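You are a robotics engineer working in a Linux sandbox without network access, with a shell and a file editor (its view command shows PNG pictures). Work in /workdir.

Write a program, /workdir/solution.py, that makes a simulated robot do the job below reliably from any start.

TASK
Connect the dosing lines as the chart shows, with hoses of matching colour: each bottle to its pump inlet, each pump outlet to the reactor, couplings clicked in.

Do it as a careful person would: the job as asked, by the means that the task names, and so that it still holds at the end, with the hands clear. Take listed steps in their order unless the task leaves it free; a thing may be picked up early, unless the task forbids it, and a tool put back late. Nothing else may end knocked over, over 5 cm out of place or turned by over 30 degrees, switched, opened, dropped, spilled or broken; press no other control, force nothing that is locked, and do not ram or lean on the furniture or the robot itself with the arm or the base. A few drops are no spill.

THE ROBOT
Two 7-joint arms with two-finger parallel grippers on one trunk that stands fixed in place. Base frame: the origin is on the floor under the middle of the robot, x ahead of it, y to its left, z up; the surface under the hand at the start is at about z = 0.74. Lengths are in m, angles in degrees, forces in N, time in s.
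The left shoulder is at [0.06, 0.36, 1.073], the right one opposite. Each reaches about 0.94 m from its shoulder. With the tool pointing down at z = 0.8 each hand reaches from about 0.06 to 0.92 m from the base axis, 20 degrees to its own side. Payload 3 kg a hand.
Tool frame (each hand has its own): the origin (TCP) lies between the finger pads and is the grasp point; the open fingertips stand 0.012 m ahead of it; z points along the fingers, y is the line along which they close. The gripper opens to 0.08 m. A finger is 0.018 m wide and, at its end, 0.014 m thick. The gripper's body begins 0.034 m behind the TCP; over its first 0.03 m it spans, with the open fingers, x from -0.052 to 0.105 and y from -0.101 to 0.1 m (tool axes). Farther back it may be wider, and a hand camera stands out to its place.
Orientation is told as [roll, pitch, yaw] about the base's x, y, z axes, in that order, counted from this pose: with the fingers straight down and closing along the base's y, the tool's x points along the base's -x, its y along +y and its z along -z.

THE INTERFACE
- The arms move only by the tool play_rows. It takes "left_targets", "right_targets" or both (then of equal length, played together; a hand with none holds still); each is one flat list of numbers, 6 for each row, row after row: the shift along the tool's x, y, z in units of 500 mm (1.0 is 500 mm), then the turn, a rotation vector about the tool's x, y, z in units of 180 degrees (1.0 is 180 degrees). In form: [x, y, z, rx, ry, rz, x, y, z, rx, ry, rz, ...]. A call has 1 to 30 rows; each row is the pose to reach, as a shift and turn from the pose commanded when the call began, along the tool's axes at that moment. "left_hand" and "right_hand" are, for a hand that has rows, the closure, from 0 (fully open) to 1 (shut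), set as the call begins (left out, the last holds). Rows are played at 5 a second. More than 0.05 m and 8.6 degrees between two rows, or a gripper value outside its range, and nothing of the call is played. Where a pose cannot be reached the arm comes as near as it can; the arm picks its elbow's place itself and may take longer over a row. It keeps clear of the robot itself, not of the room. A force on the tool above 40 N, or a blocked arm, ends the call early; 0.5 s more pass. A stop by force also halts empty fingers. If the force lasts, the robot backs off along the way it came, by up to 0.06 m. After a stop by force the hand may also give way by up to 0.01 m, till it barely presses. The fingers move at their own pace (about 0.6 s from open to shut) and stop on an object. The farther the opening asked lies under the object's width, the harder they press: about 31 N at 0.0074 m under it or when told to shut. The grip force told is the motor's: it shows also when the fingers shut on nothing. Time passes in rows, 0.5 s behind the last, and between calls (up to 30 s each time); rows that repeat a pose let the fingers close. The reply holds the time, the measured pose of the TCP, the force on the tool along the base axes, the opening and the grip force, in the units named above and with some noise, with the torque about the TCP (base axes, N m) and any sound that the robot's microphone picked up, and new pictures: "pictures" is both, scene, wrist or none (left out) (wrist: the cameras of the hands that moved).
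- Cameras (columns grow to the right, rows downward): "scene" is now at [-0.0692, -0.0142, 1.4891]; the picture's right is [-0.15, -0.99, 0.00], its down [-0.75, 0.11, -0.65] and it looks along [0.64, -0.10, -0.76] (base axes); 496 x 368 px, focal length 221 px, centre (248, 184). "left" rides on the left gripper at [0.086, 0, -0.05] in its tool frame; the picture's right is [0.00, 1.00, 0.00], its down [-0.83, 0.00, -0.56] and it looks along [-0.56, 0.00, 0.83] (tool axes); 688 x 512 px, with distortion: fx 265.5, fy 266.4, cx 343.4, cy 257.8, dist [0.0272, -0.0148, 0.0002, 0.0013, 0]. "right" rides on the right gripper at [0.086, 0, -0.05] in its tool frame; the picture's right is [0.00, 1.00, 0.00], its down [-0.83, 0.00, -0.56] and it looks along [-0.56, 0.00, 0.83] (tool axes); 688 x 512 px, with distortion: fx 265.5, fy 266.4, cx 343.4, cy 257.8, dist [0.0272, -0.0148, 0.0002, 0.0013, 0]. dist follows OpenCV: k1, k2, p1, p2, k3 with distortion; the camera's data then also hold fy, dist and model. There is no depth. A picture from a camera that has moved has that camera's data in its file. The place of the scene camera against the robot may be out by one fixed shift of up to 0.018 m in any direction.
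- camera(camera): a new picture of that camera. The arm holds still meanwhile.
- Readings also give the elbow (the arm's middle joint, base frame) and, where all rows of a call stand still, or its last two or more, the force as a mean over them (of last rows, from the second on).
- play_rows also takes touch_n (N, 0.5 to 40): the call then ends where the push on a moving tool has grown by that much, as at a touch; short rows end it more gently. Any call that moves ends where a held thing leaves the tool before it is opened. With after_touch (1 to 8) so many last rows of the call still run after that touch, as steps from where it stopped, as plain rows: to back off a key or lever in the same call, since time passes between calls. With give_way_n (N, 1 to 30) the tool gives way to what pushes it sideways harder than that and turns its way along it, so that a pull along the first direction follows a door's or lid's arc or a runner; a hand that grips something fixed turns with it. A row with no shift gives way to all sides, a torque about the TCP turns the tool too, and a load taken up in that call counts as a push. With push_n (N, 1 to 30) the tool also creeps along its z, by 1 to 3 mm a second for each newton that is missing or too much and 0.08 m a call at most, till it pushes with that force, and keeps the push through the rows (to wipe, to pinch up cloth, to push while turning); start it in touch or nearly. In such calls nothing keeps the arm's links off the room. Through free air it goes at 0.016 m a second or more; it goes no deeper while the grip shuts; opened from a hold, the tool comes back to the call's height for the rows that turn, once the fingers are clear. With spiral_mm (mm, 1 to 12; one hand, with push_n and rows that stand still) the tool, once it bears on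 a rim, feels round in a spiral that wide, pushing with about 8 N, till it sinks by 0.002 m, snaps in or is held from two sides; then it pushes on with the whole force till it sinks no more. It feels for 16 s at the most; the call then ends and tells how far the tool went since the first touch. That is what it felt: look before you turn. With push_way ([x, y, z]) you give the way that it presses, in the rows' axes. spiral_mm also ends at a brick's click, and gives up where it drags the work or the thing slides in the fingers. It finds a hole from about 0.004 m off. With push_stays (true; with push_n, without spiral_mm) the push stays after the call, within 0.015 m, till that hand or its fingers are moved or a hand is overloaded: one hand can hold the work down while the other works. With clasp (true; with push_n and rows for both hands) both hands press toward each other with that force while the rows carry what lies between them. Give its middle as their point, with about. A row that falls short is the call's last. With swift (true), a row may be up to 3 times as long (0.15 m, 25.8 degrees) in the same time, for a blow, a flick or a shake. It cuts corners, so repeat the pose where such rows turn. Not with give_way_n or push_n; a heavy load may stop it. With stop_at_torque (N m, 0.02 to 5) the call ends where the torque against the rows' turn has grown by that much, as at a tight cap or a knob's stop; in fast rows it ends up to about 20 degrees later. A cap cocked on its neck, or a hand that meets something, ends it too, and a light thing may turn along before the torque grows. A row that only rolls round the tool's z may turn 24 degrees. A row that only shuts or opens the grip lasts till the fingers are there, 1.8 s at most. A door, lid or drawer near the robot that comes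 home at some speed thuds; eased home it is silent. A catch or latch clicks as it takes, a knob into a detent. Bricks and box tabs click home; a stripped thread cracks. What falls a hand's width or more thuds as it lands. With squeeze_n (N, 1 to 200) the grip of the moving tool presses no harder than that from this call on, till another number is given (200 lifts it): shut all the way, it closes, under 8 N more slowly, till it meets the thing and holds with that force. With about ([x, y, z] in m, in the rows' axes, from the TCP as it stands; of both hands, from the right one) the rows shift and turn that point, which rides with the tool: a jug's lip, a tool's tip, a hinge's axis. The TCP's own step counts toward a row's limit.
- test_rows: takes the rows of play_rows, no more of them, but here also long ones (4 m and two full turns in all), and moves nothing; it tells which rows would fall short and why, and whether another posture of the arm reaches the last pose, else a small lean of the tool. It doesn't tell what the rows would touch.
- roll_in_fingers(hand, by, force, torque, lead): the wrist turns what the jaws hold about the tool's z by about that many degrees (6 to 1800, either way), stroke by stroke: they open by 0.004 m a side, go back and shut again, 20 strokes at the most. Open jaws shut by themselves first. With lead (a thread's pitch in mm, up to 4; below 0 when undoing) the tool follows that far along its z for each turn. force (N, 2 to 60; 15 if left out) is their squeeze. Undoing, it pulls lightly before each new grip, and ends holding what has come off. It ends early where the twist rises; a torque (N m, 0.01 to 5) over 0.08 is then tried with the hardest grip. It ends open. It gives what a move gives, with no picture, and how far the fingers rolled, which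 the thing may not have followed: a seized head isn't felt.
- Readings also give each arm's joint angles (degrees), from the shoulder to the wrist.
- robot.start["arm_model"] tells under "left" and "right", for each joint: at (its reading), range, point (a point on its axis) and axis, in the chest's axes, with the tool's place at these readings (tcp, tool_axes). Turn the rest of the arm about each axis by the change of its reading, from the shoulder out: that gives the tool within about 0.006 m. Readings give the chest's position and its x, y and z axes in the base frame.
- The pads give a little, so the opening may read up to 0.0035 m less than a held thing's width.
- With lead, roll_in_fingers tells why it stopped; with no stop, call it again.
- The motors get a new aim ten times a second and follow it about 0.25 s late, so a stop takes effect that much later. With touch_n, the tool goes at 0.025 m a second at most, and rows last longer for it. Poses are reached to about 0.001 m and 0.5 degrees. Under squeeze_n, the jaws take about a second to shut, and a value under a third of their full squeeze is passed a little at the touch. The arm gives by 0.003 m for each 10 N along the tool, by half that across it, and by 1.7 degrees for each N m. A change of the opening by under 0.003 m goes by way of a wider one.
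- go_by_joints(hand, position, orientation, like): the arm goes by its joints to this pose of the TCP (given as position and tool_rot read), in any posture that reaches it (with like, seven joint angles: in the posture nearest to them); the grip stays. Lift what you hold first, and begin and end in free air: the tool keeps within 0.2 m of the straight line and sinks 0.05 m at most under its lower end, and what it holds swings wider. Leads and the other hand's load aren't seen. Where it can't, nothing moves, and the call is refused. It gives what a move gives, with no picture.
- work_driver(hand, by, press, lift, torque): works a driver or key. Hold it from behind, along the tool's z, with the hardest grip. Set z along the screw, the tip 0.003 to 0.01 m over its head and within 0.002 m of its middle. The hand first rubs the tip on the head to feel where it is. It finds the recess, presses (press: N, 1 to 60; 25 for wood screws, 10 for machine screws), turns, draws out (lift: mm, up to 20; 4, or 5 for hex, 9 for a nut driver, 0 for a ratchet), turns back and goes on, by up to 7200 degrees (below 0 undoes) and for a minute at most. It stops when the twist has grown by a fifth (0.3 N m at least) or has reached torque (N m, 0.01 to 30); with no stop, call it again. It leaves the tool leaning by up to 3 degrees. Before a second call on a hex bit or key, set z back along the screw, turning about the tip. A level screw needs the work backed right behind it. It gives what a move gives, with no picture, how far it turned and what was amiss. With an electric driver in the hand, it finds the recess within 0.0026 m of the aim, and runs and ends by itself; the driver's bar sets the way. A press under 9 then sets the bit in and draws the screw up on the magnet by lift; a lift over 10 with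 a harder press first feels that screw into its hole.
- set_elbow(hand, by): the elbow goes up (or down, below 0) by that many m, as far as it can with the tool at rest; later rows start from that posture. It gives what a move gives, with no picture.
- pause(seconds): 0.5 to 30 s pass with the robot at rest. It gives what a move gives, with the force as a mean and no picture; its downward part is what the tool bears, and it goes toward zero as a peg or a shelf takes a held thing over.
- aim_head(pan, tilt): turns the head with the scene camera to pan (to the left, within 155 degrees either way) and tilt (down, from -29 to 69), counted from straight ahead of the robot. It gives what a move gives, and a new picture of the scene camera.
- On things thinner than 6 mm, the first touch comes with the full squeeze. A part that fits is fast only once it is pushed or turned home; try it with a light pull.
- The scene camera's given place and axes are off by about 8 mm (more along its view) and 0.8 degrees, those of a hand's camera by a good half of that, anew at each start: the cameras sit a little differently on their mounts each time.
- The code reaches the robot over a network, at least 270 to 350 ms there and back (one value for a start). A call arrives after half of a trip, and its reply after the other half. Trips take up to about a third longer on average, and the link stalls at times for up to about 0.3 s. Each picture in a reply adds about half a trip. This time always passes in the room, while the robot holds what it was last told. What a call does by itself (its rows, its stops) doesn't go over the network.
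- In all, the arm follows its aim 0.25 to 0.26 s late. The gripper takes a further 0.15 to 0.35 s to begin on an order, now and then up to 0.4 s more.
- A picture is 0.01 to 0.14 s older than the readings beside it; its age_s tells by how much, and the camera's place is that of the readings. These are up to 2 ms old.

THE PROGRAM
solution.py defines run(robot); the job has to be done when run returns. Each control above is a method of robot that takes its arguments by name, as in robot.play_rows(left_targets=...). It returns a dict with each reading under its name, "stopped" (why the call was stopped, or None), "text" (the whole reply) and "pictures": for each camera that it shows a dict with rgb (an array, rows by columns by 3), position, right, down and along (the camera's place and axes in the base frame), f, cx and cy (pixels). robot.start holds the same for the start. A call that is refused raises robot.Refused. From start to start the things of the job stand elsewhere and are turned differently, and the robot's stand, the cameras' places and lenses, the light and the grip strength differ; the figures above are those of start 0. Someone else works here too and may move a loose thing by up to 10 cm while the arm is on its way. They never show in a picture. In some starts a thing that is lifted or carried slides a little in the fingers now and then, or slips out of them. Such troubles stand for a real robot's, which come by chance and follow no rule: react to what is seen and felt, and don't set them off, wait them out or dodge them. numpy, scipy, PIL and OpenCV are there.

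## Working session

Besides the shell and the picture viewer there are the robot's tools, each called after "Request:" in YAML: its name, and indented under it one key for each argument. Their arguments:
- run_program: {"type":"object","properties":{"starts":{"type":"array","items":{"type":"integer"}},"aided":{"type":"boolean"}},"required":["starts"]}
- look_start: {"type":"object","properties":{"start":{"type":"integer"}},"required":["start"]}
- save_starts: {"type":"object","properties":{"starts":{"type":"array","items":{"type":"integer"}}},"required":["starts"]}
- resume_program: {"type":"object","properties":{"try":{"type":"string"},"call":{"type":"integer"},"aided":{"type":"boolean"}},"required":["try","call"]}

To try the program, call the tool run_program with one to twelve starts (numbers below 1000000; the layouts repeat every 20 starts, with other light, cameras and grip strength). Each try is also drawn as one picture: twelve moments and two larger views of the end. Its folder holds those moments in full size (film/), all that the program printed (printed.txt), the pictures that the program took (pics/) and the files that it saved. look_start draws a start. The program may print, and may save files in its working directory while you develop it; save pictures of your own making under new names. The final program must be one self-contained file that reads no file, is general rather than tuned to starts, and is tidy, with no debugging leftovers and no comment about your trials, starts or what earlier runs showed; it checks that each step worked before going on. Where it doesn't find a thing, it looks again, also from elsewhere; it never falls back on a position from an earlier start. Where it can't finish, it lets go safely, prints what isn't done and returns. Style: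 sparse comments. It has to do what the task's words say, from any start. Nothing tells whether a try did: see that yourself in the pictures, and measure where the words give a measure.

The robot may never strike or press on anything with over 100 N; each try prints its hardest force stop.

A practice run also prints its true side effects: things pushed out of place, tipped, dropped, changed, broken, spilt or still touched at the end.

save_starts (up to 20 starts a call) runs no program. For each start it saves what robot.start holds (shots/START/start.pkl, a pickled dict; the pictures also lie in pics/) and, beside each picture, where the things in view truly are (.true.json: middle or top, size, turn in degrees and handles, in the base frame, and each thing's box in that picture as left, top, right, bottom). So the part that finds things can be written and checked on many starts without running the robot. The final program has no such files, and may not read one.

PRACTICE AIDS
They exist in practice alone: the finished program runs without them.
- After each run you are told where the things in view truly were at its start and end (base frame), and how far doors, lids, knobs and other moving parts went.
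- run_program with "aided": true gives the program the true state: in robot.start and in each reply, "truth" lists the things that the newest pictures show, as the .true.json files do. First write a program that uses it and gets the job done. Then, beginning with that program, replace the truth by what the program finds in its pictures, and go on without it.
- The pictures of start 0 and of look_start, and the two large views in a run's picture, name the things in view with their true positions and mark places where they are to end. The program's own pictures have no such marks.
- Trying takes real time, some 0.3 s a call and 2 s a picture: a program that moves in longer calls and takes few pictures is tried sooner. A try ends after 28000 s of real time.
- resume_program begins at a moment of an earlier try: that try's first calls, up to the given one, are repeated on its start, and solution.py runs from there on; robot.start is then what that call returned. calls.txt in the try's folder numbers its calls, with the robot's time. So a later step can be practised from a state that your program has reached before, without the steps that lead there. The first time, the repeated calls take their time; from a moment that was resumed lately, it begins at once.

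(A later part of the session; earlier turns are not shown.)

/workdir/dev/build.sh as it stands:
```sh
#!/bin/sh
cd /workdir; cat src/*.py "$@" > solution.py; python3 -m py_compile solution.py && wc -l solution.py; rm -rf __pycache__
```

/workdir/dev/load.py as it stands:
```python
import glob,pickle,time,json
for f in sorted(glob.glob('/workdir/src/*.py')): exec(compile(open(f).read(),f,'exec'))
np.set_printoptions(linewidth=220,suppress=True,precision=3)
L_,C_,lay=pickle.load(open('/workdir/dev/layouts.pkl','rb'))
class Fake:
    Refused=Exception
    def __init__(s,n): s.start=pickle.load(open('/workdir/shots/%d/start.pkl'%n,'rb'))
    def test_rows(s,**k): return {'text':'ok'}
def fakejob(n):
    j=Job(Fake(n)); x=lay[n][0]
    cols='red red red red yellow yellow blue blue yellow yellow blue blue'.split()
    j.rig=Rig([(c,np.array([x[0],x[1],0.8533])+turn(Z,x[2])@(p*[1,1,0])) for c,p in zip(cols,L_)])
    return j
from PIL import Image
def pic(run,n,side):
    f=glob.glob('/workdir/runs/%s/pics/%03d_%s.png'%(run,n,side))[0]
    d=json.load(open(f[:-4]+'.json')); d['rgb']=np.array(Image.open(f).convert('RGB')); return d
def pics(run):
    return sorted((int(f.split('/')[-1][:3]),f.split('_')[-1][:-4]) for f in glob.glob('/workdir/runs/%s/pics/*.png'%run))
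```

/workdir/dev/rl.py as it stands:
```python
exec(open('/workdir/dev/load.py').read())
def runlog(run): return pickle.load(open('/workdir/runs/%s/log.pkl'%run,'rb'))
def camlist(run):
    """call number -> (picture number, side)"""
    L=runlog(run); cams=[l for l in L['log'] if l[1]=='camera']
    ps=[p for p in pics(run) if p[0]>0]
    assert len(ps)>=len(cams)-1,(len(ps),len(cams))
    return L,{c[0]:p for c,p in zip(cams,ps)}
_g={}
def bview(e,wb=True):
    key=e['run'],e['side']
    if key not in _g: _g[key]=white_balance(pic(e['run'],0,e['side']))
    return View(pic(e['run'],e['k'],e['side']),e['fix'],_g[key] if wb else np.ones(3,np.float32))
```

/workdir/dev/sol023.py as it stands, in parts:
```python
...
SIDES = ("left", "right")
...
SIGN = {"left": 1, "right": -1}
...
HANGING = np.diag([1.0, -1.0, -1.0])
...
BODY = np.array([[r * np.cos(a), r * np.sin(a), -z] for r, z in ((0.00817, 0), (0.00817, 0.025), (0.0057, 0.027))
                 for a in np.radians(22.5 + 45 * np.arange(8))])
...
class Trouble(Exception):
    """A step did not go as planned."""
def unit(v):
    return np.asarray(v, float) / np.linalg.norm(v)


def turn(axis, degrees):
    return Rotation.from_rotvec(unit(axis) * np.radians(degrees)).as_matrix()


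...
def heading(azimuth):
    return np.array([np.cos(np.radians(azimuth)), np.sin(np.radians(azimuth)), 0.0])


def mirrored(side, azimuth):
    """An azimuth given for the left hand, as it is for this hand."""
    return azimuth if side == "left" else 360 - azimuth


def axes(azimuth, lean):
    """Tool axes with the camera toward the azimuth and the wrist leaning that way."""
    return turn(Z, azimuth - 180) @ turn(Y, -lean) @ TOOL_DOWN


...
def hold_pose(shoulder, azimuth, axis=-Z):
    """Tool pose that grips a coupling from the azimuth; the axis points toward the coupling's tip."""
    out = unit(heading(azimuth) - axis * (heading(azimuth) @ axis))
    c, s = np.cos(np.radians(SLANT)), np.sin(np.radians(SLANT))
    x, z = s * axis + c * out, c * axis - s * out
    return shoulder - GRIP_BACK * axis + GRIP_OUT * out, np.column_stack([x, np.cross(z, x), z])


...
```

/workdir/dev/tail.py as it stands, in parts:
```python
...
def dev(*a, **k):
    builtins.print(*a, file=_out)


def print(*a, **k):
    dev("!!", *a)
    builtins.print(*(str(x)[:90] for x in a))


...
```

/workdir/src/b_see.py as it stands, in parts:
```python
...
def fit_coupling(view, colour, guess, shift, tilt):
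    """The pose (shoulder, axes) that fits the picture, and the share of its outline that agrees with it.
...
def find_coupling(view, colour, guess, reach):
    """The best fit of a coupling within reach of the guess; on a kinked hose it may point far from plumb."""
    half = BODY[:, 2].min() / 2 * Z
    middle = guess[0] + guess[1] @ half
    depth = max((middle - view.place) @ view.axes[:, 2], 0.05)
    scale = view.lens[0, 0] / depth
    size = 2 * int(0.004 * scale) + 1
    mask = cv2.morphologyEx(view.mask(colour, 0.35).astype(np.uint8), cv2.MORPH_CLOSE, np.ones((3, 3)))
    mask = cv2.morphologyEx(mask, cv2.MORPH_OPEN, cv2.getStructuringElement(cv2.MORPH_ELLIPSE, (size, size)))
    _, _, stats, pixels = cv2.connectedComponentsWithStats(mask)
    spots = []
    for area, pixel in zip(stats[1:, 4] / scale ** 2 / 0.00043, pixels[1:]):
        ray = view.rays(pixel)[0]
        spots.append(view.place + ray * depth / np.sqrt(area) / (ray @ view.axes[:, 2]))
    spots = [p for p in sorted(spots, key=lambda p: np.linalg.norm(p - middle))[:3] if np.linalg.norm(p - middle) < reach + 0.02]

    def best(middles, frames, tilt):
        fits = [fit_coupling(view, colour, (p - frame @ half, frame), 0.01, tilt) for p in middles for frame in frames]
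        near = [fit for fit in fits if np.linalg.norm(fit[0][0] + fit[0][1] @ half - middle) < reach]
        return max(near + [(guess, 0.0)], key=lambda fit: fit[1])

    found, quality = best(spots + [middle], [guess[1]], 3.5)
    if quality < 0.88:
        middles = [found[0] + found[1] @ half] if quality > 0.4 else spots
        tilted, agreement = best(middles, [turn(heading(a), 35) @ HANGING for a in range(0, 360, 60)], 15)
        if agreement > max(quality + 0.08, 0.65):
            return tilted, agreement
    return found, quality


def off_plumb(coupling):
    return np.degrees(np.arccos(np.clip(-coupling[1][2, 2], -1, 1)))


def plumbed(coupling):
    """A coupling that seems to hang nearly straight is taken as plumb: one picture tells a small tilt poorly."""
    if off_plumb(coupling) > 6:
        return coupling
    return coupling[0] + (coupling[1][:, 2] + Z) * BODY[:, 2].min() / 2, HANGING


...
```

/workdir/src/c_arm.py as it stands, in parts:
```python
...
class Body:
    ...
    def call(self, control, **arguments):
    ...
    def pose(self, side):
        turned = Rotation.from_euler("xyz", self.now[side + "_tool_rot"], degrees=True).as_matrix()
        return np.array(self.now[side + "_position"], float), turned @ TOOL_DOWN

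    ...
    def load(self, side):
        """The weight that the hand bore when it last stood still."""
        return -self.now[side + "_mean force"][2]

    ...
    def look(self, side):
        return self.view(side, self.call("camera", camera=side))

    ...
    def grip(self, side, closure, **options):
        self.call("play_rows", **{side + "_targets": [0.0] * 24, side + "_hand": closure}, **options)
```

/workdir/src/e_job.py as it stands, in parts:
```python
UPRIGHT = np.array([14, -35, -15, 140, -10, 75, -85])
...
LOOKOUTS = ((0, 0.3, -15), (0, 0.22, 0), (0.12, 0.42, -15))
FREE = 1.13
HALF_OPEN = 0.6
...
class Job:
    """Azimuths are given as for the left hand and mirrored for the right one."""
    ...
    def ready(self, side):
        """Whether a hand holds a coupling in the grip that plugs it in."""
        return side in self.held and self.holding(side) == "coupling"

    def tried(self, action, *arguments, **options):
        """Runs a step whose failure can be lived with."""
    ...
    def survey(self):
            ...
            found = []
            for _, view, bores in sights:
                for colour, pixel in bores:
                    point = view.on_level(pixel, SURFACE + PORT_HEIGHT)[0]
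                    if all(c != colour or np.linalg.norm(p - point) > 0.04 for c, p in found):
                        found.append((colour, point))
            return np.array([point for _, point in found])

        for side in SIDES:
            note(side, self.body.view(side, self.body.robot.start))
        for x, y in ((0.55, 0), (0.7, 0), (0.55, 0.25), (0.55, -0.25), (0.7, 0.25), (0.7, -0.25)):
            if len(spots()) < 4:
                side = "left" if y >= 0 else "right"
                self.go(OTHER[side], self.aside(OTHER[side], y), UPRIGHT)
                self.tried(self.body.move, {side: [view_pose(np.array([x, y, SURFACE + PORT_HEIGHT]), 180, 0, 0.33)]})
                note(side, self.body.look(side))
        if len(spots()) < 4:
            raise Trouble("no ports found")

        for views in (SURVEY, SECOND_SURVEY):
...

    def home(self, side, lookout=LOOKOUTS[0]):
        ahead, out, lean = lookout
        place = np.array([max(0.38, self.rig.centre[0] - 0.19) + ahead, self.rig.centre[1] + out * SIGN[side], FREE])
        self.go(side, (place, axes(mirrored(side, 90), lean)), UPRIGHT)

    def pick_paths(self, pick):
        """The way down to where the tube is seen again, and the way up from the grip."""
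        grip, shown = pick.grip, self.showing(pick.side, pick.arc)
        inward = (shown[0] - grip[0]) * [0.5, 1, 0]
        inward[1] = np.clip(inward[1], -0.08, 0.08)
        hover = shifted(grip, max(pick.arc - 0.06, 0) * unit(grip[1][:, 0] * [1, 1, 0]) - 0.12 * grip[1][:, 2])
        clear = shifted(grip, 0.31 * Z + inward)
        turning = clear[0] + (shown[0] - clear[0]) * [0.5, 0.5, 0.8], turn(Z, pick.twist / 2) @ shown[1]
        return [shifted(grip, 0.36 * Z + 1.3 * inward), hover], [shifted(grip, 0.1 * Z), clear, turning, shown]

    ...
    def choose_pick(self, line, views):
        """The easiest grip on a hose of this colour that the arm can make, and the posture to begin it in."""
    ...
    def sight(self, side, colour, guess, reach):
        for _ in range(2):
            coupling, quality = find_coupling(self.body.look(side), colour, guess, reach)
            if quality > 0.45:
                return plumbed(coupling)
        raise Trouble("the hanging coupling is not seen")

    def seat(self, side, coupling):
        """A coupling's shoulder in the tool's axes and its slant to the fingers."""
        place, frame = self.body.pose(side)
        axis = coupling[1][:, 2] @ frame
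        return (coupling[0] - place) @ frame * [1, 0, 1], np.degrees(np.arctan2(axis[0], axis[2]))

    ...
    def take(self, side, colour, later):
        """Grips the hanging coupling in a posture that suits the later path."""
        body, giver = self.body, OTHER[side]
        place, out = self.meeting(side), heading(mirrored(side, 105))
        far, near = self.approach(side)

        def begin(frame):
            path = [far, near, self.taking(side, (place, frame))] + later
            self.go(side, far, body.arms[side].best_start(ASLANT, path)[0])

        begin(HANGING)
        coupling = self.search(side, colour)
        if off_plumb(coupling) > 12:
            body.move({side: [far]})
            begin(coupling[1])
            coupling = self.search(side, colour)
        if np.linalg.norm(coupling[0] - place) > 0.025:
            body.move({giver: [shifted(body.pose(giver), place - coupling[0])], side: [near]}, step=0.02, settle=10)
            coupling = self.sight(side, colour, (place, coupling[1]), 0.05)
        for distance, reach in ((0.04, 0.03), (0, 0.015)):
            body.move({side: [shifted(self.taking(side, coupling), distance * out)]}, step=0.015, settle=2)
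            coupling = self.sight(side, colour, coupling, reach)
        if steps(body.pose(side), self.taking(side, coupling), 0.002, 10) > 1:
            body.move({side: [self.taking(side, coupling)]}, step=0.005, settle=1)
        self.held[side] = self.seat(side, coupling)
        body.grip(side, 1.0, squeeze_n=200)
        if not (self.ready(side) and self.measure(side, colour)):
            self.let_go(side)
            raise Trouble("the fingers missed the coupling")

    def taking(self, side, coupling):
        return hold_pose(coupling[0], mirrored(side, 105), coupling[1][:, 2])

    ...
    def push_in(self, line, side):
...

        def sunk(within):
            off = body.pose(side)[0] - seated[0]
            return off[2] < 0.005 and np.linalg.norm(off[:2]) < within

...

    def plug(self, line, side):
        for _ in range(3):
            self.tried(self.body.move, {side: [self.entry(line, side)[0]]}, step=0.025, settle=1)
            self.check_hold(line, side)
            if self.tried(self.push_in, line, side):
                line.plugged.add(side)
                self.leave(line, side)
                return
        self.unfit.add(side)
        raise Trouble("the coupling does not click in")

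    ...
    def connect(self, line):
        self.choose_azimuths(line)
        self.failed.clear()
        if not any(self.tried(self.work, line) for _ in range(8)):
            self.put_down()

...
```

```bash
cd /workdir && cat > dev/t50.py <<'EOF'
exec(open('/workdir/dev/rl.py').read())
import re,sys
from multiprocessing import Pool
cv2.setNumThreads(1)
def one(run):
    L,cam=camlist(run); out=[]; colour=None; log={l[0]:l for l in L['log']}
    rows=[]
    for ln in open('/workdir/runs/%s/dev.txt'%run):
        if ln.startswith('LINE'): colour=ln.split()[1]
        m=re.match(r'\s+sight #(\d+) \[(.*?)\] tilt ([\d.]+).*true tilt (\d+)',ln)
        if m: rows.append((int(m[1]),np.array(m[2].split(),float),float(m[3]),int(m[4])))
        if re.match(r'\s+held #',ln) and len(rows)>=3:
            grp=rows[-3:]; rows=[]
            if grp[-1][2]>0 or (grp[-1][3]<4 and grp[-1][0]%5): continue
            res=[]
            for n,p,t,tt in grp:
                v=bview(dict(run=run,k=cam[n][0],side=cam[n][1],fix=L['fix'][cam[n][1]]))
                o=unit((v.place-p)*[1,1,0]); r=[]
                for prior in (3.5,12):
                    c,q=fit_coupling(v,colour,(p,HANGING),0.01,prior); ax=c[1][:,2]
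                    r+= [np.degrees(ax@o),np.degrees(ax@np.cross(Z,o)),q]
                res.append(r)
            out.append((run,grp[-1][0],colour,grp[-1][3],np.array(res)))
    return out
runs=[d.split('/')[-1] for d in sorted(glob.glob('/workdir/runs/02[156]_start*'))]
with Pool(2) as p: R=sum(p.map(one,runs),[])
pickle.dump(R,open('/workdir/dev/tilt50.pkl','wb'))
for run,n,c,tt,r in R:
    if tt>=4: print(run,n,c,'true',tt,'| along',r[:,0].round(0),r[:,3].round(0),'across',r[:,4].round(0),'q',r[:,2].round(2),r[:,5].round(2))
A=np.array([r for *_,tt,r in R if tt<=1]); print(len(A),'plumb: mean',A.mean(0)[:,[0,3,4]].round(1).tolist(),'std',A.std(0)[:,[0,3,4]].round(1).tolist())
EOF
time OMP_NUM_THREADS=1 OPENBLAS_NUM_THREADS=1 python3 dev/t50.py | cut -c1-200
```

```text
021_start1 261 red true 90 | along [-0. -1. -1.] [-2. -3. -2.] across [-0. -0.  0.] q [0.94 0.95 0.9 ] [0.94 0.95 0.9 ]
021_start1 274 red true 90 | along [-1. -1. -1.] [-2. -1. -1.] across [-2. -1. -1.] q [0.99 0.98 0.94] [0.99 0.98 0.95]
021_start14 161 yellow true 4 | along [ 1. -1. -4.] [ 1. -3. -4.] across [1. 1. 1.] q [0.94 0.97 0.94] [0.96 0.98 0.94]
021_start14 258 red true 90 | along [-1. -1. -0.] [-1. -1. -0.] across [-0.  0.  0.] q [0.96 0.93 0.8 ] [0.96 0.93 0.8 ]
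021_start14 271 red true 90 | along [-1. -2. -4.] [-6. -3. -5.] across [-1. -1. -1.] q [0.96 0.98 0.96] [0.96 0.99 0.97]
021_start23 266 red true 90 | along [ 0. -0. -2.] [-1. -0. -3.] across [0. 0. 0.] q [0.99 0.94 0.92] [0.99 0.94 0.93]
021_start23 279 red true 90 | along [-0. -1. -1.] [-1. -2. -2.] across [-1. -1. -1.] q [0.98 0.98 0.97] [0.98 0.98 0.97]
021_start24 259 red true 90 | along [ 0. -0. -2.] [ 0. -0. -2.] across [-0.  0. -0.] q [0.95 0.95 0.87] [0.95 0.95 0.86]
021_start24 273 red true 90 | along [-1. -2. -1.] [-3. -2. -2.] across [-1. -1. -1.] q [0.99 0.98 0.95] [0.99 0.99 0.96]
021_start27 267 red true 90 | along [ 0. -0. -1.] [ 0. -3. -2.] across [-0. -1. -0.] q [0.99 0.94 0.91] [0.99 0.94 0.91]
021_start27 280 red true 90 | along [-1. -1. -2.] [-2. -3. -3.] across [ 0. -0.  0.] q [0.98 0.98 0.97] [0.98 0.98 0.98]
021_start31 272 red true 90 | along [-0. -1. -0.] [-0. -1. -0.] across [-1. -1. -0.] q [0.98 0.97 0.95] [0.98 0.96 0.95]
021_start33 281 red true 90 | along [-1. -1. -2.] [-2. -2. -2.] across [-1. -1. -1.] q [0.99 0.99 0.95] [0.98 0.99 0.95]
021_start35 255 red true 90 | along [ 1. -1. -2.] [ 2. -3. -3.] across [ 0.  0. -0.] q [0.95 0.94 0.92] [0.95 0.94 0.93]
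021_start35 268 red true 90 | along [ 0. -0. -0.] [-1. -0. -0.] across [-1. -1. -1.] q [0.97 0.97 0.92] [0.98 0.97 0.92]
021_start36 259 red true 90 | along [ 1. -0. -1.] [ 2. -0. -1.] across [-1.  0.  0.] q [0.95 0.94 0.93] [0.97 0.94 0.93]
021_start36 272 red true 90 | along [ 1. -1. -0.] [ 1. -1. -1.] across [-0. -1. -0.] q [0.99 0.96 0.9 ] [0.99 0.96 0.9 ]
021_start37 268 red true 90 | along [-1.  1. -2.] [-3.  2. -3.] across [-0. -0. -0.] q [0.97 0.94 0.93] [0.97 0.94 0.94]
021_start37 282 red true 90 | along [-1. -2. -2.] [-2. -3. -3.] across [-1. -1. -1.] q [0.99 0.99 0.97] [0.99 0.99 0.98]
021_start38 256 red true 90 | along [-1. -2. -2.] [-2. -2. -3.] across [-0. -0. -0.] q [0.95 0.95 0.92] [0.95 0.96 0.92]
021_start38 269 red true 90 | along [-1. -4. -4.] [-1. -4. -4.] across [-0. -0. -1.] q [0.97 0.94 0.92] [0.97 0.94 0.92]
021_start39 267 red true 90 | along [-0.  0. -0.] [-2.  1. -0.] across [-0. -0.  0.] q [0.94 0.93 0.9 ] [0.95 0.93 0.9 ]
021_start39 280 red true 90 | along [-1. -1. -2.] [-1. -1. -2.] across [-1. -1. -1.] q [0.94 0.95 0.97] [0.95 0.95 0.97]
025_start1 265 yellow true 5 | along [-1. -2. -2.] [-2. -5. -7.] across [-2. -2. -2.] q [0.94 0.96 0.91] [0.93 0.96 0.93]
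025_start1 307 red true 90 | along [-1. -1. -2.] [-1. -2. -3.] across [-0.  0. -0.] q [0.95 0.95 0.92] [0.95 0.95 0.93]
025_start1 321 red true 90 | along [ 0. -1. -1.] [ 1. -2. -1.] across [-0. -1. -1.] q [0.98 0.98 0.97] [0.97 0.98 0.97]
025_start15 125 blue true 4 | along [-1. -1. -2.] [-4. -1. -3.] across [1. 1. 1.] q [0.99 0.97 0.95] [0.99 0.97 0.95]
025_start15 294 red true 90 | along [-0. -1. -4.] [-1. -2. -4.] across [-0. -0. -1.] q [0.97 0.93 0.91] [0.97 0.93 0.92]
025_start15 307 red true 90 | along [-1. -1. -1.] [-2. -1. -1.] across [-1. -1. -1.] q [0.99 0.98 0.96] [0.99 0.98 0.96]
025_start16 307 red true 90 | along [-0.  1. -1.] [-1.  1. -2.] across [-0. -0. -0.] q [0.94 0.93 0.91] [0.94 0.94 0.92]
025_start16 320 red true 90 | along [ 0. -1. -0.] [ 0. -1. -0.] across [-1. -1. -1.] q [0.98 0.97 0.93] [0.98 0.97 0.93]
025_start16 339 red true 90 | along [-1. -1. -1.] [-2. -1. -2.] across [-1. -1. -1.] q [0.99 0.97 0.95] [0.99 0.97 0.96]
025_start17 126 blue true 4 | along [-1. -1. -0.] [-2. -1. -1.] across [5. 4. 4.] q [0.95 0.93 0.9 ] [0.96 0.93 0.9 ]
025_start17 333 red true 90 | along [-1. -0. -2.] [-1. -1. -2.] across [-0.  1. -0.] q [0.96 0.9  0.9 ] [0.96 0.9  0.9 ]
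025_start17 346 red true 90 | along [-1. -3. -1.] [-1. -3. -2.] across [-1. -1. -1.] q [0.99 0.97 0.95] [0.99 0.97 0.95]
025_start2 91 blue true 7 | along [ 0. -2. -3.] [ 1. -4. -5.] across [-1. -1. -1.] q [0.96 0.96 0.91] [0.96 0.97 0.94]
025_start2 333 red true 90 | along [ 0. -0. -0.] [ 0. -2. -1.] across [-0.  0.  0.] q [0.98 0.94 0.94] [0.97 0.94 0.94]
025_start2 346 red true 90 | along [-1. -1. -1.] [-2. -2. -2.] across [-1. -1. -1.] q [0.94 0.98 0.95] [0.94 0.98 0.94]
025_start3 430 red true 90 | along [-0. -1.  0.] [-1. -1.  1.] across [0. 0. 0.] q [0.95 0.95 0.94] [0.95 0.95 0.94]
025_start3 443 red true 90 | along [-1. -1. -2.] [-1. -1. -3.] across [-1. -1. -1.] q [0.99 0.97 0.95] [0.99 0.97 0.95]
025_start4 306 red true 90 | along [-1. -3. -2.] [-1. -4. -4.] across [ 0. -0. -0.] q [0.99 0.98 0.93] [0.99 0.98 0.94]
025_start4 320 red true 90 | along [-1. -1. -1.] [-2. -1. -1.] across [-1. -1. -1.] q [0.96 0.97 0.95] [0.97 0.97 0.95]
025_start4 342 red true 90 | along [-1. -1. -1.] [-3. -1. -2.] across [-1. -1. -1.] q [0.95 0.96 0.94] [0.96 0.97 0.94]
025_start5 361 red true 90 | along [-1. -2.  0.] [-1. -2.  1.] across [ 0. -0.  0.] q [0.99 0.97 0.9 ] [0.99 0.97 0.91]
025_start5 374 red true 90 | along [-2. -2. -3.] [-4. -2. -4.] across [-1. -1. -1.] q [0.97 0.98 0.93] [0.97 0.98 0.93]
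025_start7 311 red true 90 | along [-1.  1. -0.] [-2.  1. -0.] across [-0.  0.  0.] q [0.95 0.94 0.93] [0.95 0.94 0.93]
025_start7 324 red true 90 | along [-1. -2. -4.] [-2. -3. -4.] across [-0. -0. -0.] q [0.99 0.97 0.96] [0.99 0.98 0.97]
026_start10 309 red true 90 | along [-1. -2. -1.] [-1. -3. -3.] across [-1.  0. -0.] q [0.98 0.9  0.91] [0.98 0.88 0.92]
026_start10 323 red true 90 | along [-0. -2. -1.] [-1. -3. -2.] across [-1. -1. -1.] q [0.98 0.98 0.95] [0.98 0.98 0.95]
026_start10 343 red true 90 | along [-2. -1. -0.] [-4. -2. -1.] across [-1. -1. -1.] q [0.99 0.97 0.94] [0.99 0.98 0.94]
026_start12 296 red true 90 | along [ 0. -1. -1.] [ 0.  6. -2.] across [0. 0. 0.] q [0.95 0.95 0.93] [0.95 0.95 0.93]
026_start12 309 red true 90 | along [-1. -0. -1.] [-1. -0. -1.] across [-2. -1. -1.] q [0.99 0.97 0.94] [0.99 0.97 0.95]
026_start13 306 yellow true 4 | along [ 0. -3. -2.] [ 1. -4. -3.] across [-1. -1. -1.] q [0.97 0.98 0.95] [0.97 0.99 0.96]
026_start13 350 red true 90 | along [ 0. -1. -2.] [ 5. -2. -3.] across [-0. -0. -0.] q [0.94 0.95 0.94] [0.94 0.95 0.95]
026_start13 364 red true 90 | along [ 0. -1. -2.] [ 0. -2. -2.] across [-1. -1. -1.] q [0.99 0.98 0.96] [0.99 0.98 0.96]
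026_start14 89 blue true 10 | along [-3. -4.  2.] [-6. -8.  3.] across [-1. -2. -1.] q [0.96 0.92 0.85] [0.97 0.96 0.84]
026_start19 297 red true 90 | along [-0. -1. -3.] [-1. -2. -3.] across [ 1. -0. -0.] q [0.93 0.94 0.91] [0.93 0.94 0.91]
026_start19 310 red true 90 | along [-1. -2. -1.] [-1. -3. -2.] across [-1. -1. -1.] q [0.98 0.98 0.94] [0.99 0.98 0.94]
026_start19 395 red true 4 | along [-1. -3. -5.] [-3. -5. -6.] across [-1. -1. -1.] q [0.99 0.97 0.96] [0.99 0.98 0.97]
026_start6 140 blue true 4 | along [-1. -1. -1.] [-1. -2. -2.] across [1. 1. 1.] q [0.98 0.98 0.95] [0.98 0.99 0.96]
026_start6 352 red true 90 | along [-1. -1. -2.] [-3. -1. -2.] across [-1. -1. -1.] q [0.99 0.99 0.98] [0.99 0.98 0.98]
026_start8 92 blue true 10 | along [-2. -4. -5.] [-10. -14. -14.] across [-1. -1. -1.] q [0.96 0.89 0.83] [0.99 0.94 0.86]
026_start9 312 red true 90 | along [-0. -1.  0.] [-0. -1.  0.] across [-0.  0.  0.] q [0.94 0.94 0.91] [0.94 0.94 0.91]
026_start9 325 red true 90 | along [ 0. -0. -1.] [ 0. -0. -1.] across [-1. -1. -1.] q [0.98 0.98 0.95] [0.98 0.98 0.95]
026_start9 385 red true 4 | along [ 0. -0. -1.] [ 1.  0. -2.] across [3. 3. 3.] q [0.97 0.98 0.93] [0.97 0.97 0.93]
33 plumb: mean [[0.1, 1.1, -0.1], [0.0, -0.2, -0.1], [-0.9, -1.8, -0.0]] std [[0.9, 3.0, 0.3], [1.1, 2.3, 0.4], [1.0, 1.6, 0.3]]
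real	0m35.808s
user	1m8.010s
sys	0m0.451s
```

```bash
cd /workdir && cat > dev/t51.py <<'EOF'
exec(open('/workdir/dev/rl.py').read())
import re,sys
from multiprocessing import Pool
cv2.setNumThreads(1)
CH=[(12,3.5,2),(12,3.5,3.5),(8,5,3)]
def one(run):
    L,cam=camlist(run); out=[]; colour=None; rows=[]
    for ln in open('/workdir/runs/%s/dev.txt'%run):
        if ln.startswith('LINE'): colour=ln.split()[1]
        m=re.match(r'\s+sight #(\d+) \[(.*?)\] tilt ([\d.]+).*true tilt (\d+)',ln)
        if m: rows.append((int(m[1]),np.array(m[2].split(),float),float(m[3]),int(m[4])))
        if re.match(r'\s+held #',ln) and len(rows)>=3:
            grp=rows[-3:]; rows=[]
            if grp[-1][2]>0 or grp[-1][3]>20 or (grp[-1][3]<3 and grp[-1][0]%2): continue
            vs=[bview(dict(run=run,k=cam[n][0],side=cam[n][1],fix=L['fix'][cam[n][1]])) for n,*_ in grp]
            res=[]
            for ch in CH:
                frame=HANGING; r=[]
                for v,(n,p,t,tt),prior in zip(vs,grp,ch):
                    c,q=fit_coupling(v,colour,(p+(frame[:,2]+Z)*0.0135,frame),0.01,prior); frame=c[1]
                    r.append(off_plumb(c))
                res.append(r)
            out.append((run,grp[-1][0],colour,grp[-1][3],np.array(res)))
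    return out
runs=[d.split('/')[-1] for d in sorted(glob.glob('/workdir/runs/02[156]_start*'))]
with Pool(2) as p: R=sum(p.map(one,runs),[])
for run,n,c,tt,r in R:
    if tt>=5: print(run,n,c,'true',tt,r.round(0).tolist())
for T in range(5):
    A=np.array([r for *_,tt,r in R if tt==T]); print(T,len(A),'mean',A.mean(0).round(1).tolist(),'max',A.max(0).round(0).tolist())
EOF
time OMP_NUM_THREADS=1 OPENBLAS_NUM_THREADS=1 python3 dev/t51.py | cut -c1-220
```

```text
025_start1 265 yellow true 5 [[2.0, 3.0, 4.0], [2.0, 3.0, 6.0], [2.0, 4.0, 5.0]]
025_start2 91 blue true 7 [[1.0, 2.0, 3.0], [1.0, 2.0, 4.0], [1.0, 3.0, 4.0]]
026_start14 89 blue true 10 [[6.0, 8.0, 11.0], [6.0, 8.0, 13.0], [6.0, 8.0, 11.0]]
026_start8 92 blue true 10 [[10.0, 12.0, 13.0], [10.0, 12.0, 13.0], [9.0, 13.0, 13.0]]
0 74 mean [[2.4, 1.9, 1.8], [2.4, 1.9, 1.8], [2.0, 1.9, 1.7]] max [[9.0, 7.0, 6.0], [9.0, 7.0, 5.0], [7.0, 6.0, 5.0]]
1 29 mean [[2.6, 2.2, 2.1], [2.6, 2.2, 2.0], [2.1, 2.0, 2.0]] max [[8.0, 8.0, 7.0], [8.0, 8.0, 7.0], [7.0, 5.0, 7.0]]
2 42 mean [[1.8, 1.9, 1.8], [1.8, 1.9, 1.9], [1.6, 1.9, 1.8]] max [[5.0, 5.0, 5.0], [5.0, 5.0, 5.0], [4.0, 4.0, 4.0]]
3 68 mean [[2.7, 2.5, 2.6], [2.7, 2.5, 2.6], [2.3, 2.5, 2.7]] max [[9.0, 6.0, 5.0], [9.0, 6.0, 5.0], [7.0, 6.0, 6.0]]
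4 7 mean [[3.0, 2.8, 3.3], [3.0, 2.8, 3.6], [2.8, 2.9, 3.6]] max [[6.0, 4.0, 5.0], [6.0, 4.0, 6.0], [5.0, 4.0, 6.0]]
real	1m43.428s
user	3m8.767s
sys	0m0.691s
```

```bash
cd /workdir && sed -i 's/^CH=.*/CH=[(5,5,5),(4,4,4)]/' dev/t51.py && sed -i "s/'max',A.max(0).round(0).tolist())/'max',A.max(0).round(0).tolist(),'over6',(A>6).sum(0).tolist())/" dev/t51.py && OMP_NUM_THREADS=1 OPENBLAS_NUM_THREADS=1 python3 dev/t51.py | cut -c1-220; grep -B12 -A14 -m1 "found no way" runs/026_start12/dev.txt | cut -c1-170
```

```text
025_start1 265 yellow true 5 [[2.0, 5.0, 6.0], [2.0, 3.0, 5.0]]
025_start2 91 blue true 7 [[1.0, 3.0, 5.0], [1.0, 3.0, 5.0]]
026_start14 89 blue true 10 [[5.0, 8.0, 13.0], [4.0, 7.0, 13.0]]
026_start8 92 blue true 10 [[7.0, 11.0, 13.0], [4.0, 7.0, 11.0]]
0 74 mean [[1.2, 1.7, 1.8], [0.9, 1.3, 1.6]] max [[4.0, 5.0, 5.0], [3.0, 3.0, 5.0]] over6 [[0, 0, 0], [0, 0, 0]]
1 29 mean [[1.3, 1.6, 2.0], [0.9, 1.2, 1.5]] max [[4.0, 5.0, 8.0], [3.0, 3.0, 3.0]] over6 [[0, 0, 1], [0, 0, 0]]
2 42 mean [[1.3, 1.9, 2.0], [1.1, 1.8, 2.0]] max [[3.0, 5.0, 5.0], [2.0, 5.0, 5.0]] over6 [[0, 0, 0], [0, 0, 0]]
3 68 mean [[1.7, 2.4, 2.7], [1.4, 2.2, 2.7]] max [[6.0, 5.0, 6.0], [5.0, 5.0, 6.0]] over6 [[0, 0, 1], [0, 0, 0]]
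4 7 mean [[2.3, 2.8, 3.6], [2.1, 2.7, 3.6]] max [[5.0, 4.0, 5.0], [5.0, 4.0, 6.0]] over6 [[0, 0, 0], [0, 0, 0]]
  #209 422.0 go~ l [0.45  0.739 1.15 ] q[  17   -6  -58  110   -5   73 -130] F[0 0 1] g0.0323   
  #210 426.0 go~ r [0.386 0.234 1.117] q[  20   34   57   80  -28   81 -194] F[ 0 -1  0] g0.0316   
  #211 429.0 pick/lift r [0.349 0.338 0.877] q[  40   60   44   69  -41   66 -185] F[-1  0  0] g0.0276   
  #213 432.1 pick/lift r [0.346 0.336 0.772] q[  43   69   40   67  -44   59 -184] F[0 0 0] g0.0276   
  #214 436.8 pick/lift r [0.348 0.336 0.758] q[  43   70   39   66  -44   58 -184] F[-1  0  0] g0.0276  TOUCH 
  #215 437.9 pick/lift r [0.348 0.336 0.759] q[  43   70   39   66  -44   58 -184] F[-1  0 -1] g0.0276   
  #216 441.4 pick/lift r [0.348 0.336 0.759] q[  43   70   39   66  -44   58 -184] F[0 1 0] g0.0046   
  #217 443.8 pick/lift r [0.362 0.296 0.962] q[  32   48   48   79  -36   69 -187] F[ 0  0 -1] g0.0046   
FAULT lift right
  #218 445.4 lift/_drop r [0.362 0.297 0.962] q[  32   48   48   79  -36   69 -187] F[ 0  0 -1] g0.0321 thud  
  #219 448.2 lift/_drop r [0.362 0.297 0.962] q[  32   48   48   79  -36   69 -187] F[0 0 0] g0.0000   
!! a held thing left the tool
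!! go_by_joints was refused: it found no way there; nothing moved
!! go_by_joints was refused: it found no way there; nothing moved
  #220 451.2 go~ l [0.45  0.399 1.2  ] q[  6 -31  -9 129  -5  81 -91] F[0 1 0] g0.0323   
!! go_by_joints was refused: it found no way there; nothing moved
  #221 452.9 home/go l [0.421 0.368 1.171] q[  6 -36  -3 138  -8  78 -85] F[0 0 0] g0.0323   
!! a move fell short
  #222 453.9 rise r [0.363 0.296 0.967] q[  32   48   48   78  -36   70 -187] F[1 0 2] g0.0000   
!! a move fell short
  #223 457.7 go~ r [ 0.38 -0.28  1.13] q[ 18 -39   3 146 -12  79 -67] F[0 0 0] g0.0000   
    pick #225 [([0.373, 0.475], 77), ([0.353, 0.1], 77), ([0.353, 0.12], 27)] ('left', array([0.3671, 0.4653, 0.757 ]), -0.02, 15, 0, -7, array([  15.,  -41.,  -19.,  147
  #226 461.0 go~ r [ 0.45 -0.35  1.15] q[ 16 -31 -12 137  -6  74 -83] F[0 0 1] g0.0000   
  #227 462.4 go~ l [0.394 0.362 1.118] q[  15  -41  -19  147    2   74 -102] F[0 0 0] g0.0323   
  #228 465.7 pick/lift l [0.371 0.494 0.873] q[  18  -10  -47  161    6   37 -136] F[0 0 0] g0.0287   
  #230 469.0 pick/lift l [0.367 0.467 0.771] q[  20   17  -34  157   58   28 -172] F[0 1 0] g0.0287   
  #231 473.3 pick/lift l [0.367 0.468 0.759] q[  18   20  -32  156   62   28 -175] F[-1  0  0] g0.0287  TOUCH 
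```

```bash
cd /workdir && python3 - <<'EOF'
def rep(a,b):
    global s
    assert s.count(a)==1,(s.count(a),a)
    s=s.replace(a,b)
p='src/b_see.py'; s=open(p).read()
rep('[guess[1]], 3.5)','[guess[1]], 4)')
open(p,'w').write(s)

p='src/e_job.py'; s=open(p).read()
rep('                return plumbed(coupling)\n','                return coupling\n')
rep('''        self.held[side] = self.seat(side, coupling)
        body.grip(side, 1.0, squeeze_n=200)
        if not (self.ready''','''        self.held[side] = self.seat(side, plumbed(coupling))
        body.grip(side, 1.0, squeeze_n=200)
        if not (self.ready''')
rep('''        return hold_pose(coupling[0], mirrored(side, 105), coupling[1][:, 2])''','''        shoulder, frame = plumbed(coupling)
        return hold_pose(shoulder, mirrored(side, 105), frame[:, 2])''')

a=s.index('    def home(self'); b=s.index('    def pick_paths')
s=s[:a]+'''    def look_round(self, ahead, out, lean):
        """Takes the hands to their own sides, first the one that is farthest across, and looks from there."""
        for side in sorted(SIDES, key=lambda side: SIGN[side] * self.body.pose(side)[0][1]):
            place = np.array([max(0.38, self.rig.centre[0] - 0.19) + ahead, self.rig.centre[1] + out * SIGN[side], FREE])
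            self.tried(self.go, side, (place, axes(mirrored(side, 90), lean)), UPRIGHT)
        return [self.body.look(side) for side in SIDES]

'''+s[b:]
rep('''            for side in SIDES:
                self.tried(self.home, side, lookout)
            choice = self.choose_pick(line, [self.body.look(side) for side in SIDES])
''','''            choice = self.choose_pick(line, self.look_round(*lookout))
''')
rep('''        for side in SIDES:
            self.tried(self.home, side)
        for view in map(self.body.look, SIDES):
''','''        for view in self.look_round(*LOOKOUTS[0]):
''')

a=s.index('        def sunk(within)'); b=s.index('    def plug(self')
s=s[:a]+'''        def entered():
            off = body.pose(side)[0] - seated[0]
            return off[2] < 0.008 and np.linalg.norm(off[:2]) < 0.007

        def press(force, **options):
            body.call("play_rows", **{side + "_targets": [0.0] * 30}, push_n=force, push_way=(-Z @ body.pose(side)[1]).tolist(), **options)
            return body.clicks > clicks and body.pose(side)[0][2] < seated[0][2] + 0.005

        def regrip():
            """A coupling that went in aslant jams, and straightens when the fingers let it."""
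            for closure in (HALF_OPEN, 1.0):
                body.grip(side, closure)
            return self.ready(side)

        def clicked(spiral):
            return (press(18, spiral_mm=spiral) or entered() and press(22, spiral_mm=1)
                    or entered() and regrip() and press(22, spiral_mm=1))

        if not clicked(5):
            place, frame = body.pose(side)
            self.tried(body.move, {side: [(np.r_[place[:2], over[0][2]], frame)]}, step=0.005, settle=4)
            if body.load(side) < free + 0.9:
                raise Trouble("no click")
            # The bottles stand loose: one that comes up with the coupling is set down at once.
            if not clicked(1):
                print(f"The {line} holds fast, but no click was heard.")
        press(18)

'''+s[b:]
open(p,'w').write(s)
EOF
cat > dev/x5.py <<'EOF'


# fault injection: grips with a wrong slant
_plumbed, _err = plumbed, [0]


def plumbed(coupling):
    c = _plumbed(coupling)
    if not _err[0]:
        return c
    frame = _err[0][0] @ c[1]
    return c[0] + (c[1][:, 2] - frame[:, 2]) * BODY[:, 2].min() / 2, frame


def fresh_run(job):
    job.survey()
    take, plan = Job.take, {}
    k = int(abs(job.rig.centre[1]) * 1000)

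    def wrong(self, side, colour, later):
        e = plan.pop(side, 0)
        _err[0] = e and [turn(heading(mirrored(side, 105) + 90), e)]
        if e:
            dev("FAULT slant", side, e, "inner" if side == line.inner else "outer")
        try:
            take(self, side, colour, later)
        finally:
            _err[0] = 0

    Job.take = wrong
    for i, line in enumerate(job.rig.lines):
        plan.clear()
        plan[(line.inner, line.outer)[(i + k) % 2]] = (11, -11, 14, -8, 8, -14)[(i + k // 2) % 6]
        job.connect(line)
    job.tried(job.inspect)
    builtins.print("DONE", [len(l.plugged) for l in job.rig.lines])
EOF
sh dev/build.sh dev/tail.py dev/x5.py
```

```text
1250 solution.py
```

Request:
run_program:
  starts: [14,2,16,9]
  aided: true

```text
start 14: the program ran to its end; ended at 869 s after 402 calls; force stops 0; side effects: none; picture: runs/027_start14/film.png
truly, at the start (base frame, m): red hose middle [0.291, 0.1, 0.75]; red coupling middle [0.283, 0.28, 0.754], turned 137.0 degrees; red coupling middle [0.299, -0.08, 0.754], turned 135.0 degrees; yellow hose middle [0.338, 0.102, 0.75]; yellow coupling middle [0.33, 0.282, 0.754], turned 137.0 degrees; yellow coupling middle [0.346, -0.078, 0.754], turned 135.0 degrees; blue hose middle [0.385, 0.104, 0.75]; blue coupling middle [0.377, 0.284, 0.754], turned 137.0 degrees; blue coupling middle [0.393, -0.075, 0.754], turned 135.0 degrees; yellow hose middle [0.297, -0.38, 0.75]; yellow coupling middle [0.293, -0.2, 0.754], turned 136.0 degrees; yellow coupling middle [0.3, -0.56, 0.754], turned 133.0 degrees; blue hose middle [0.344, -0.379, 0.75]; blue coupling middle [0.34, -0.199, 0.754], turned 136.0 degrees; blue coupling middle [0.347, -0.559, 0.754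], turned 133.0 degrees; red hose middle [0.391, -0.378, 0.75]
truly, at the end (base frame, m): red hose middle [0.529, -0.264, 0.952]; red coupling middle [0.561, -0.322, 0.859], turned -92.0 degrees; yellow hose middle [0.589, -0.041, 0.949]; yellow coupling middle [0.595, 0.015, 0.86], turned -104.0 degrees; blue hose middle [0.572, -0.032, 0.913]; blue coupling middle [0.471, 0.014, 0.86], turned -99.0 degrees; blue coupling middle [0.591, -0.106, 0.859], turned -146.0 degrees; yellow hose middle [0.529, -0.219, 0.956]; yellow coupling middle [0.533, -0.273, 0.859], turned -52.0 degrees; blue hose middle [0.596, -0.271, 0.882]; blue coupling middle [0.591, -0.195, 0.859], turned -20.0 degrees; blue coupling middle [0.504, -0.322, 0.859], turned -79.0 degrees; red hose middle [0.542, -0.074, 0.934]; red coupling middle [0.533, 0.015, 0.86], turned -90.0 degrees; red coupling middle [0.483, -0.105, 0.859], turned -121.0 degrees; blue-capped bottle middle [0.471, 0.014, 0.8], turned -89.0 degrees
the fingers missed the coupling
the hanging coupling is not seen
the hanging coupling is not seen
no click
DONE [2, 2, 2, 2, 2, 2]

start 2: the program ran to its end; ended at 845 s after 400 calls; force stops 1, the hardest at 40 N; side effects: none; picture: runs/027_start2/film.png
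truly, at the start (base frame, m): red hose middle [0.297, 0.215, 0.75]; red coupling middle [0.303, 0.395, 0.754], turned 133.0 degrees; red coupling middle [0.29, 0.036, 0.754], turned 130.0 degrees; yellow hose middle [0.344, 0.214, 0.75]; yellow coupling middle [0.35, 0.394, 0.754], turned 133.0 degrees; yellow coupling middle [0.337, 0.034, 0.754], turned 130.0 degrees; blue hose middle [0.391, 0.212, 0.75]; blue coupling middle [0.397, 0.392, 0.754], turned 133.0 degrees; blue coupling middle [0.384, 0.032, 0.754], turned 130.0 degrees; yellow hose middle [0.297, -0.249, 0.75]; yellow coupling middle [0.299, -0.069, 0.754], turned 134.0 degrees; yellow coupling middle [0.294, -0.429, 0.754], turned 131.0 degrees; blue hose middle [0.344, -0.249, 0.75]; blue coupling middle [0.346, -0.069, 0.754], turned 134.0 degrees; blue coupling middle [0.341, -0.429, 0.754], turned 131.0 degrees; red hose middle [0.391, -0.25, 0.75]
truly, at the end (base frame, m): red hose middle [0.555, -0.138, 0.949]; red coupling middle [0.497, -0.078, 0.859], turned -18.0 degrees; red coupling middle [0.576, -0.206, 0.859], turned -76.0 degrees; yellow hose middle [0.584, -0.116, 0.947]; yellow coupling middle [0.551, -0.078, 0.859], turned -23.0 degrees; yellow coupling middle [0.548, -0.156, 0.859], turned -47.0 degrees; blue hose middle [0.581, 0.087, 0.927]; blue coupling middle [0.486, 0.132, 0.86], turned -99.0 degrees; blue coupling middle [0.605, 0.011, 0.859], turned -146.0 degrees; yellow hose middle [0.601, 0.073, 0.951]; yellow coupling middle [0.61, 0.132, 0.86], turned -103.0 degrees; yellow coupling middle [0.551, 0.011, 0.859], turned -143.0 degrees; blue hose middle [0.567, -0.129, 0.948]; blue coupling middle [0.605, -0.078, 0.859], turned -24.0 degrees; blue coupling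 middle [0.519, -0.205, 0.859], turned -91.0 degrees; red hose middle [0.53, 0.066, 0.955]
the hanging coupling is not seen
the hanging coupling is not seen
the fingers missed the coupling
DONE [2, 2, 2, 2, 2, 2]

start 16: the program ran to its end; ended at 856 s after 399 calls; force stops 0; side effects: none; picture: runs/027_start16/film.png
truly, at the start (base frame, m): red hose middle [0.341, 0.165, 0.75]; red coupling middle [0.349, 0.345, 0.754], turned 132.0 degrees; red coupling middle [0.332, -0.015, 0.754], turned 130.0 degrees; yellow hose middle [0.388, 0.163, 0.75]; yellow coupling middle [0.396, 0.343, 0.754], turned 132.0 degrees; yellow coupling middle [0.379, -0.017, 0.754], turned 130.0 degrees; blue hose middle [0.434, 0.161, 0.75]; blue coupling middle [0.443, 0.341, 0.754], turned 132.0 degrees; blue coupling middle [0.426, -0.019, 0.754], turned 130.0 degrees; yellow hose middle [0.348, -0.29, 0.75]; yellow coupling middle [0.349, -0.11, 0.754], turned 135.0 degrees; yellow coupling middle [0.348, -0.47, 0.754], turned 132.0 degrees; blue hose middle [0.395, -0.29, 0.75]; blue coupling middle [0.396, -0.11, 0.754], turned 135.0 degrees; blue coupling middle [0.395, -0.47, 0.754], turned 132.0 degrees; red hose middle [0.442, -0.29, 0.75]
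truly, at the end (base frame, m): red hose middle [0.587, -0.203, 0.952]; red coupling middle [0.536, -0.144, 0.859], turned -29.0 degrees; red coupling middle [0.616, -0.269, 0.859], turned -75.0 degrees; yellow hose middle [0.633, 0.009, 0.952]; yellow coupling middle [0.645, 0.067, 0.86], turned -103.0 degrees; yellow coupling middle [0.588, -0.054, 0.859], turned -136.0 degrees; blue hose middle [0.597, -0.193, 0.95]; blue coupling middle [0.644, -0.143, 0.859], turned -46.0 degrees; blue coupling middle [0.559, -0.271, 0.859], turned -92.0 degrees; yellow hose middle [0.59, -0.168, 0.956]; yellow coupling middle [0.59, -0.143, 0.859], turned -43.0 degrees; yellow coupling middle [0.587, -0.221, 0.86], turned -52.0 degrees; blue hose middle [0.595, -0.003, 0.944]; blue coupling middle [0.521, 0.066, 0.86], turned -92.0 degrees; blue coupling middle [0.642, -0.053, 0.859], turned -138.0 degrees; red hose middle [0.57, -0.013, 0.951]
the hanging coupling is not seen
the fingers missed the coupling
the hanging coupling is not seen
DONE [2, 2, 2, 2, 2, 2]

start 9: the program ran to its end; ended at 860 s after 403 calls; force stops 0; side effects: none; picture: runs/027_start9/film.png
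truly, at the start (base frame, m): red hose middle [0.287, 0.247, 0.75]; red coupling middle [0.283, 0.427, 0.754], turned 136.0 degrees; red coupling middle [0.291, 0.067, 0.754], turned 134.0 degrees; yellow hose middle [0.334, 0.248, 0.75]; yellow coupling middle [0.33, 0.428, 0.754], turned 136.0 degrees; yellow coupling middle [0.338, 0.068, 0.754], turned 134.0 degrees; blue hose middle [0.381, 0.249, 0.75]; blue coupling middle [0.377, 0.429, 0.754], turned 136.0 degrees; blue coupling middle [0.385, 0.069, 0.754], turned 134.0 degrees; yellow hose middle [0.303, -0.205, 0.75]; yellow coupling middle [0.303, -0.025, 0.754], turned 135.0 degrees; yellow coupling middle [0.303, -0.385, 0.754], turned 132.0 degrees; blue hose middle [0.35, -0.205, 0.75]; blue coupling middle [0.35, -0.025, 0.754], turned 135.0 degrees; blue coupling middle [0.35, -0.385, 0.754], turned 132.0 degrees; red hose middle [0.397, -0.205, 0.75]
truly, at the end (base frame, m): red hose middle [0.521, 0.11, 0.951]; red coupling middle [0.535, 0.186, 0.86], turned -89.0 degrees; red coupling middle [0.485, 0.065, 0.86], turned -127.0 degrees; yellow hose middle [0.583, 0.106, 0.949]; yellow coupling middle [0.597, 0.185, 0.86], turned 91.0 degrees; blue hose middle [0.576, 0.143, 0.904]; blue coupling middle [0.473, 0.186, 0.86], turned -87.0 degrees; blue coupling middle [0.593, 0.065, 0.859], turned -153.0 degrees; yellow hose middle [0.536, -0.054, 0.957]; yellow coupling middle [0.535, -0.102, 0.859], turned -53.0 degrees; blue hose middle [0.547, -0.073, 0.95]; blue coupling middle [0.593, -0.025, 0.859], turned -28.0 degrees; blue coupling middle [0.506, -0.152, 0.859], turned -91.0 degrees; red hose middle [0.533, -0.093, 0.951]; red coupling middle [0.485, -0.025, 0.859], turned -43.0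 degrees; red coupling middle [0.563, -0.152, 0.859], turned -70.0 degrees
the hanging coupling is not seen
no click
the hanging coupling is not seen
the fingers missed the coupling
DONE [2, 2, 2, 2, 2, 2]
```

```bash
cd /workdir; for s in 14 2; do echo == $s; grep -E "FAULT|!!|regrip|40 N|force on" runs/027_start$s/dev.txt | cut -c1-150; done; echo; grep -A11 -m1 "FAULT slant.* -11" runs/027_start2/dev.txt | cut -c1-190 | grep -E "sight|held|!!|FAULT"; grep -h -B2 -A1 -E "40 N|above 40|over 40" runs/027_start2/dev.txt | cut -c1-330
```

```text
== 14
FAULT slant right -8 inner
!! the fingers missed the coupling
FAULT slant right 8 outer
FAULT slant right -14 inner
!! the hanging coupling is not seen
FAULT slant right 11 outer
FAULT slant right -11 inner
!! the hanging coupling is not seen
FAULT slant right 14 outer
  #387 820.4 clicked/regrip r [ 0.557 -0.338  0.877] q[  32   22  -44  131   72   68 -146] F[ 1 -1  0] g0.0317   
  #388 822.4 clicked/regrip r [ 0.557 -0.338  0.877] q[  32   22  -44  131   72   68 -146] F[0 0 1] g0.0149   
!! no click
== 2
FAULT slant left 8 outer
FAULT slant left -14 inner
!! the hanging coupling is not seen
  #132 263.5 push_in/press l [ 0.593 -0.074  0.876] q[ 75  47 -29  96 126  -9 -88] F[-2  2  1] g0.0144  stopped in row 5 (left hand): the force on the
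FAULT slant left 11 outer
FAULT slant left -11 inner
!! the hanging coupling is not seen
FAULT slant left 14 outer
  #322 682.7 clicked/regrip l [0.548 0.136 0.881] q[  53   21  -40  132   88   57 -137] F[ 0 -1  1] g0.0313   
  #323 684.9 clicked/regrip l [0.548 0.136 0.881] q[  53   21  -40  132   88   57 -137] F[ 0  0 -1] g0.0150   
FAULT slant left -8 inner
!! the fingers missed the coupling

FAULT slant left -11 inner
    sight #217 [ 0.4039 -0.0666  1.0307] tilt 1.5 err [ 1.  -2.8 -2.3] true tilt 1 q 0.93
    sight #219 [ 0.4012 -0.0529  1.0505] tilt 3.8 err [ 1.3 -4.3 -1.5] true tilt 2 q 0.89
    sight #221 [ 0.3997 -0.0484  1.0504] tilt 0.7 err [ 0.8 -0.5 -1.6] true tilt 1 q 0.97
!! the hanging coupling is not seen
  #130 257.7 clicked/press l [ 0.592 -0.074  0.879] q[ 69  45 -22  94 126 -12 -91] F[2 0 0] g0.0152  SANK [[-0.0032, 0.0013, -0.0113]]
  #131 261.8 clicked/press l [ 0.594 -0.074  0.877] q[ 75  47 -29  96 127  -9 -88] F[ 4 -1  4] g0.0149 snap SANK [[0.0014, 0.0002, -0.0017]]
  #132 263.5 push_in/press l [ 0.593 -0.074  0.876] q[ 75  47 -29  96 126  -9 -88] F[-2  2  1] g0.0144  stopped in row 5 (left hand): the force on the tool passed its limit at 40 N (the readings are from after the stop); the commanded pose is now the measured one 
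  #133 265.5 plug/leave l [ 0.594 -0.075  0.876] q[ 75  47 -30  96 126  -9 -88] F[-1  1  0] g0.0321   
```

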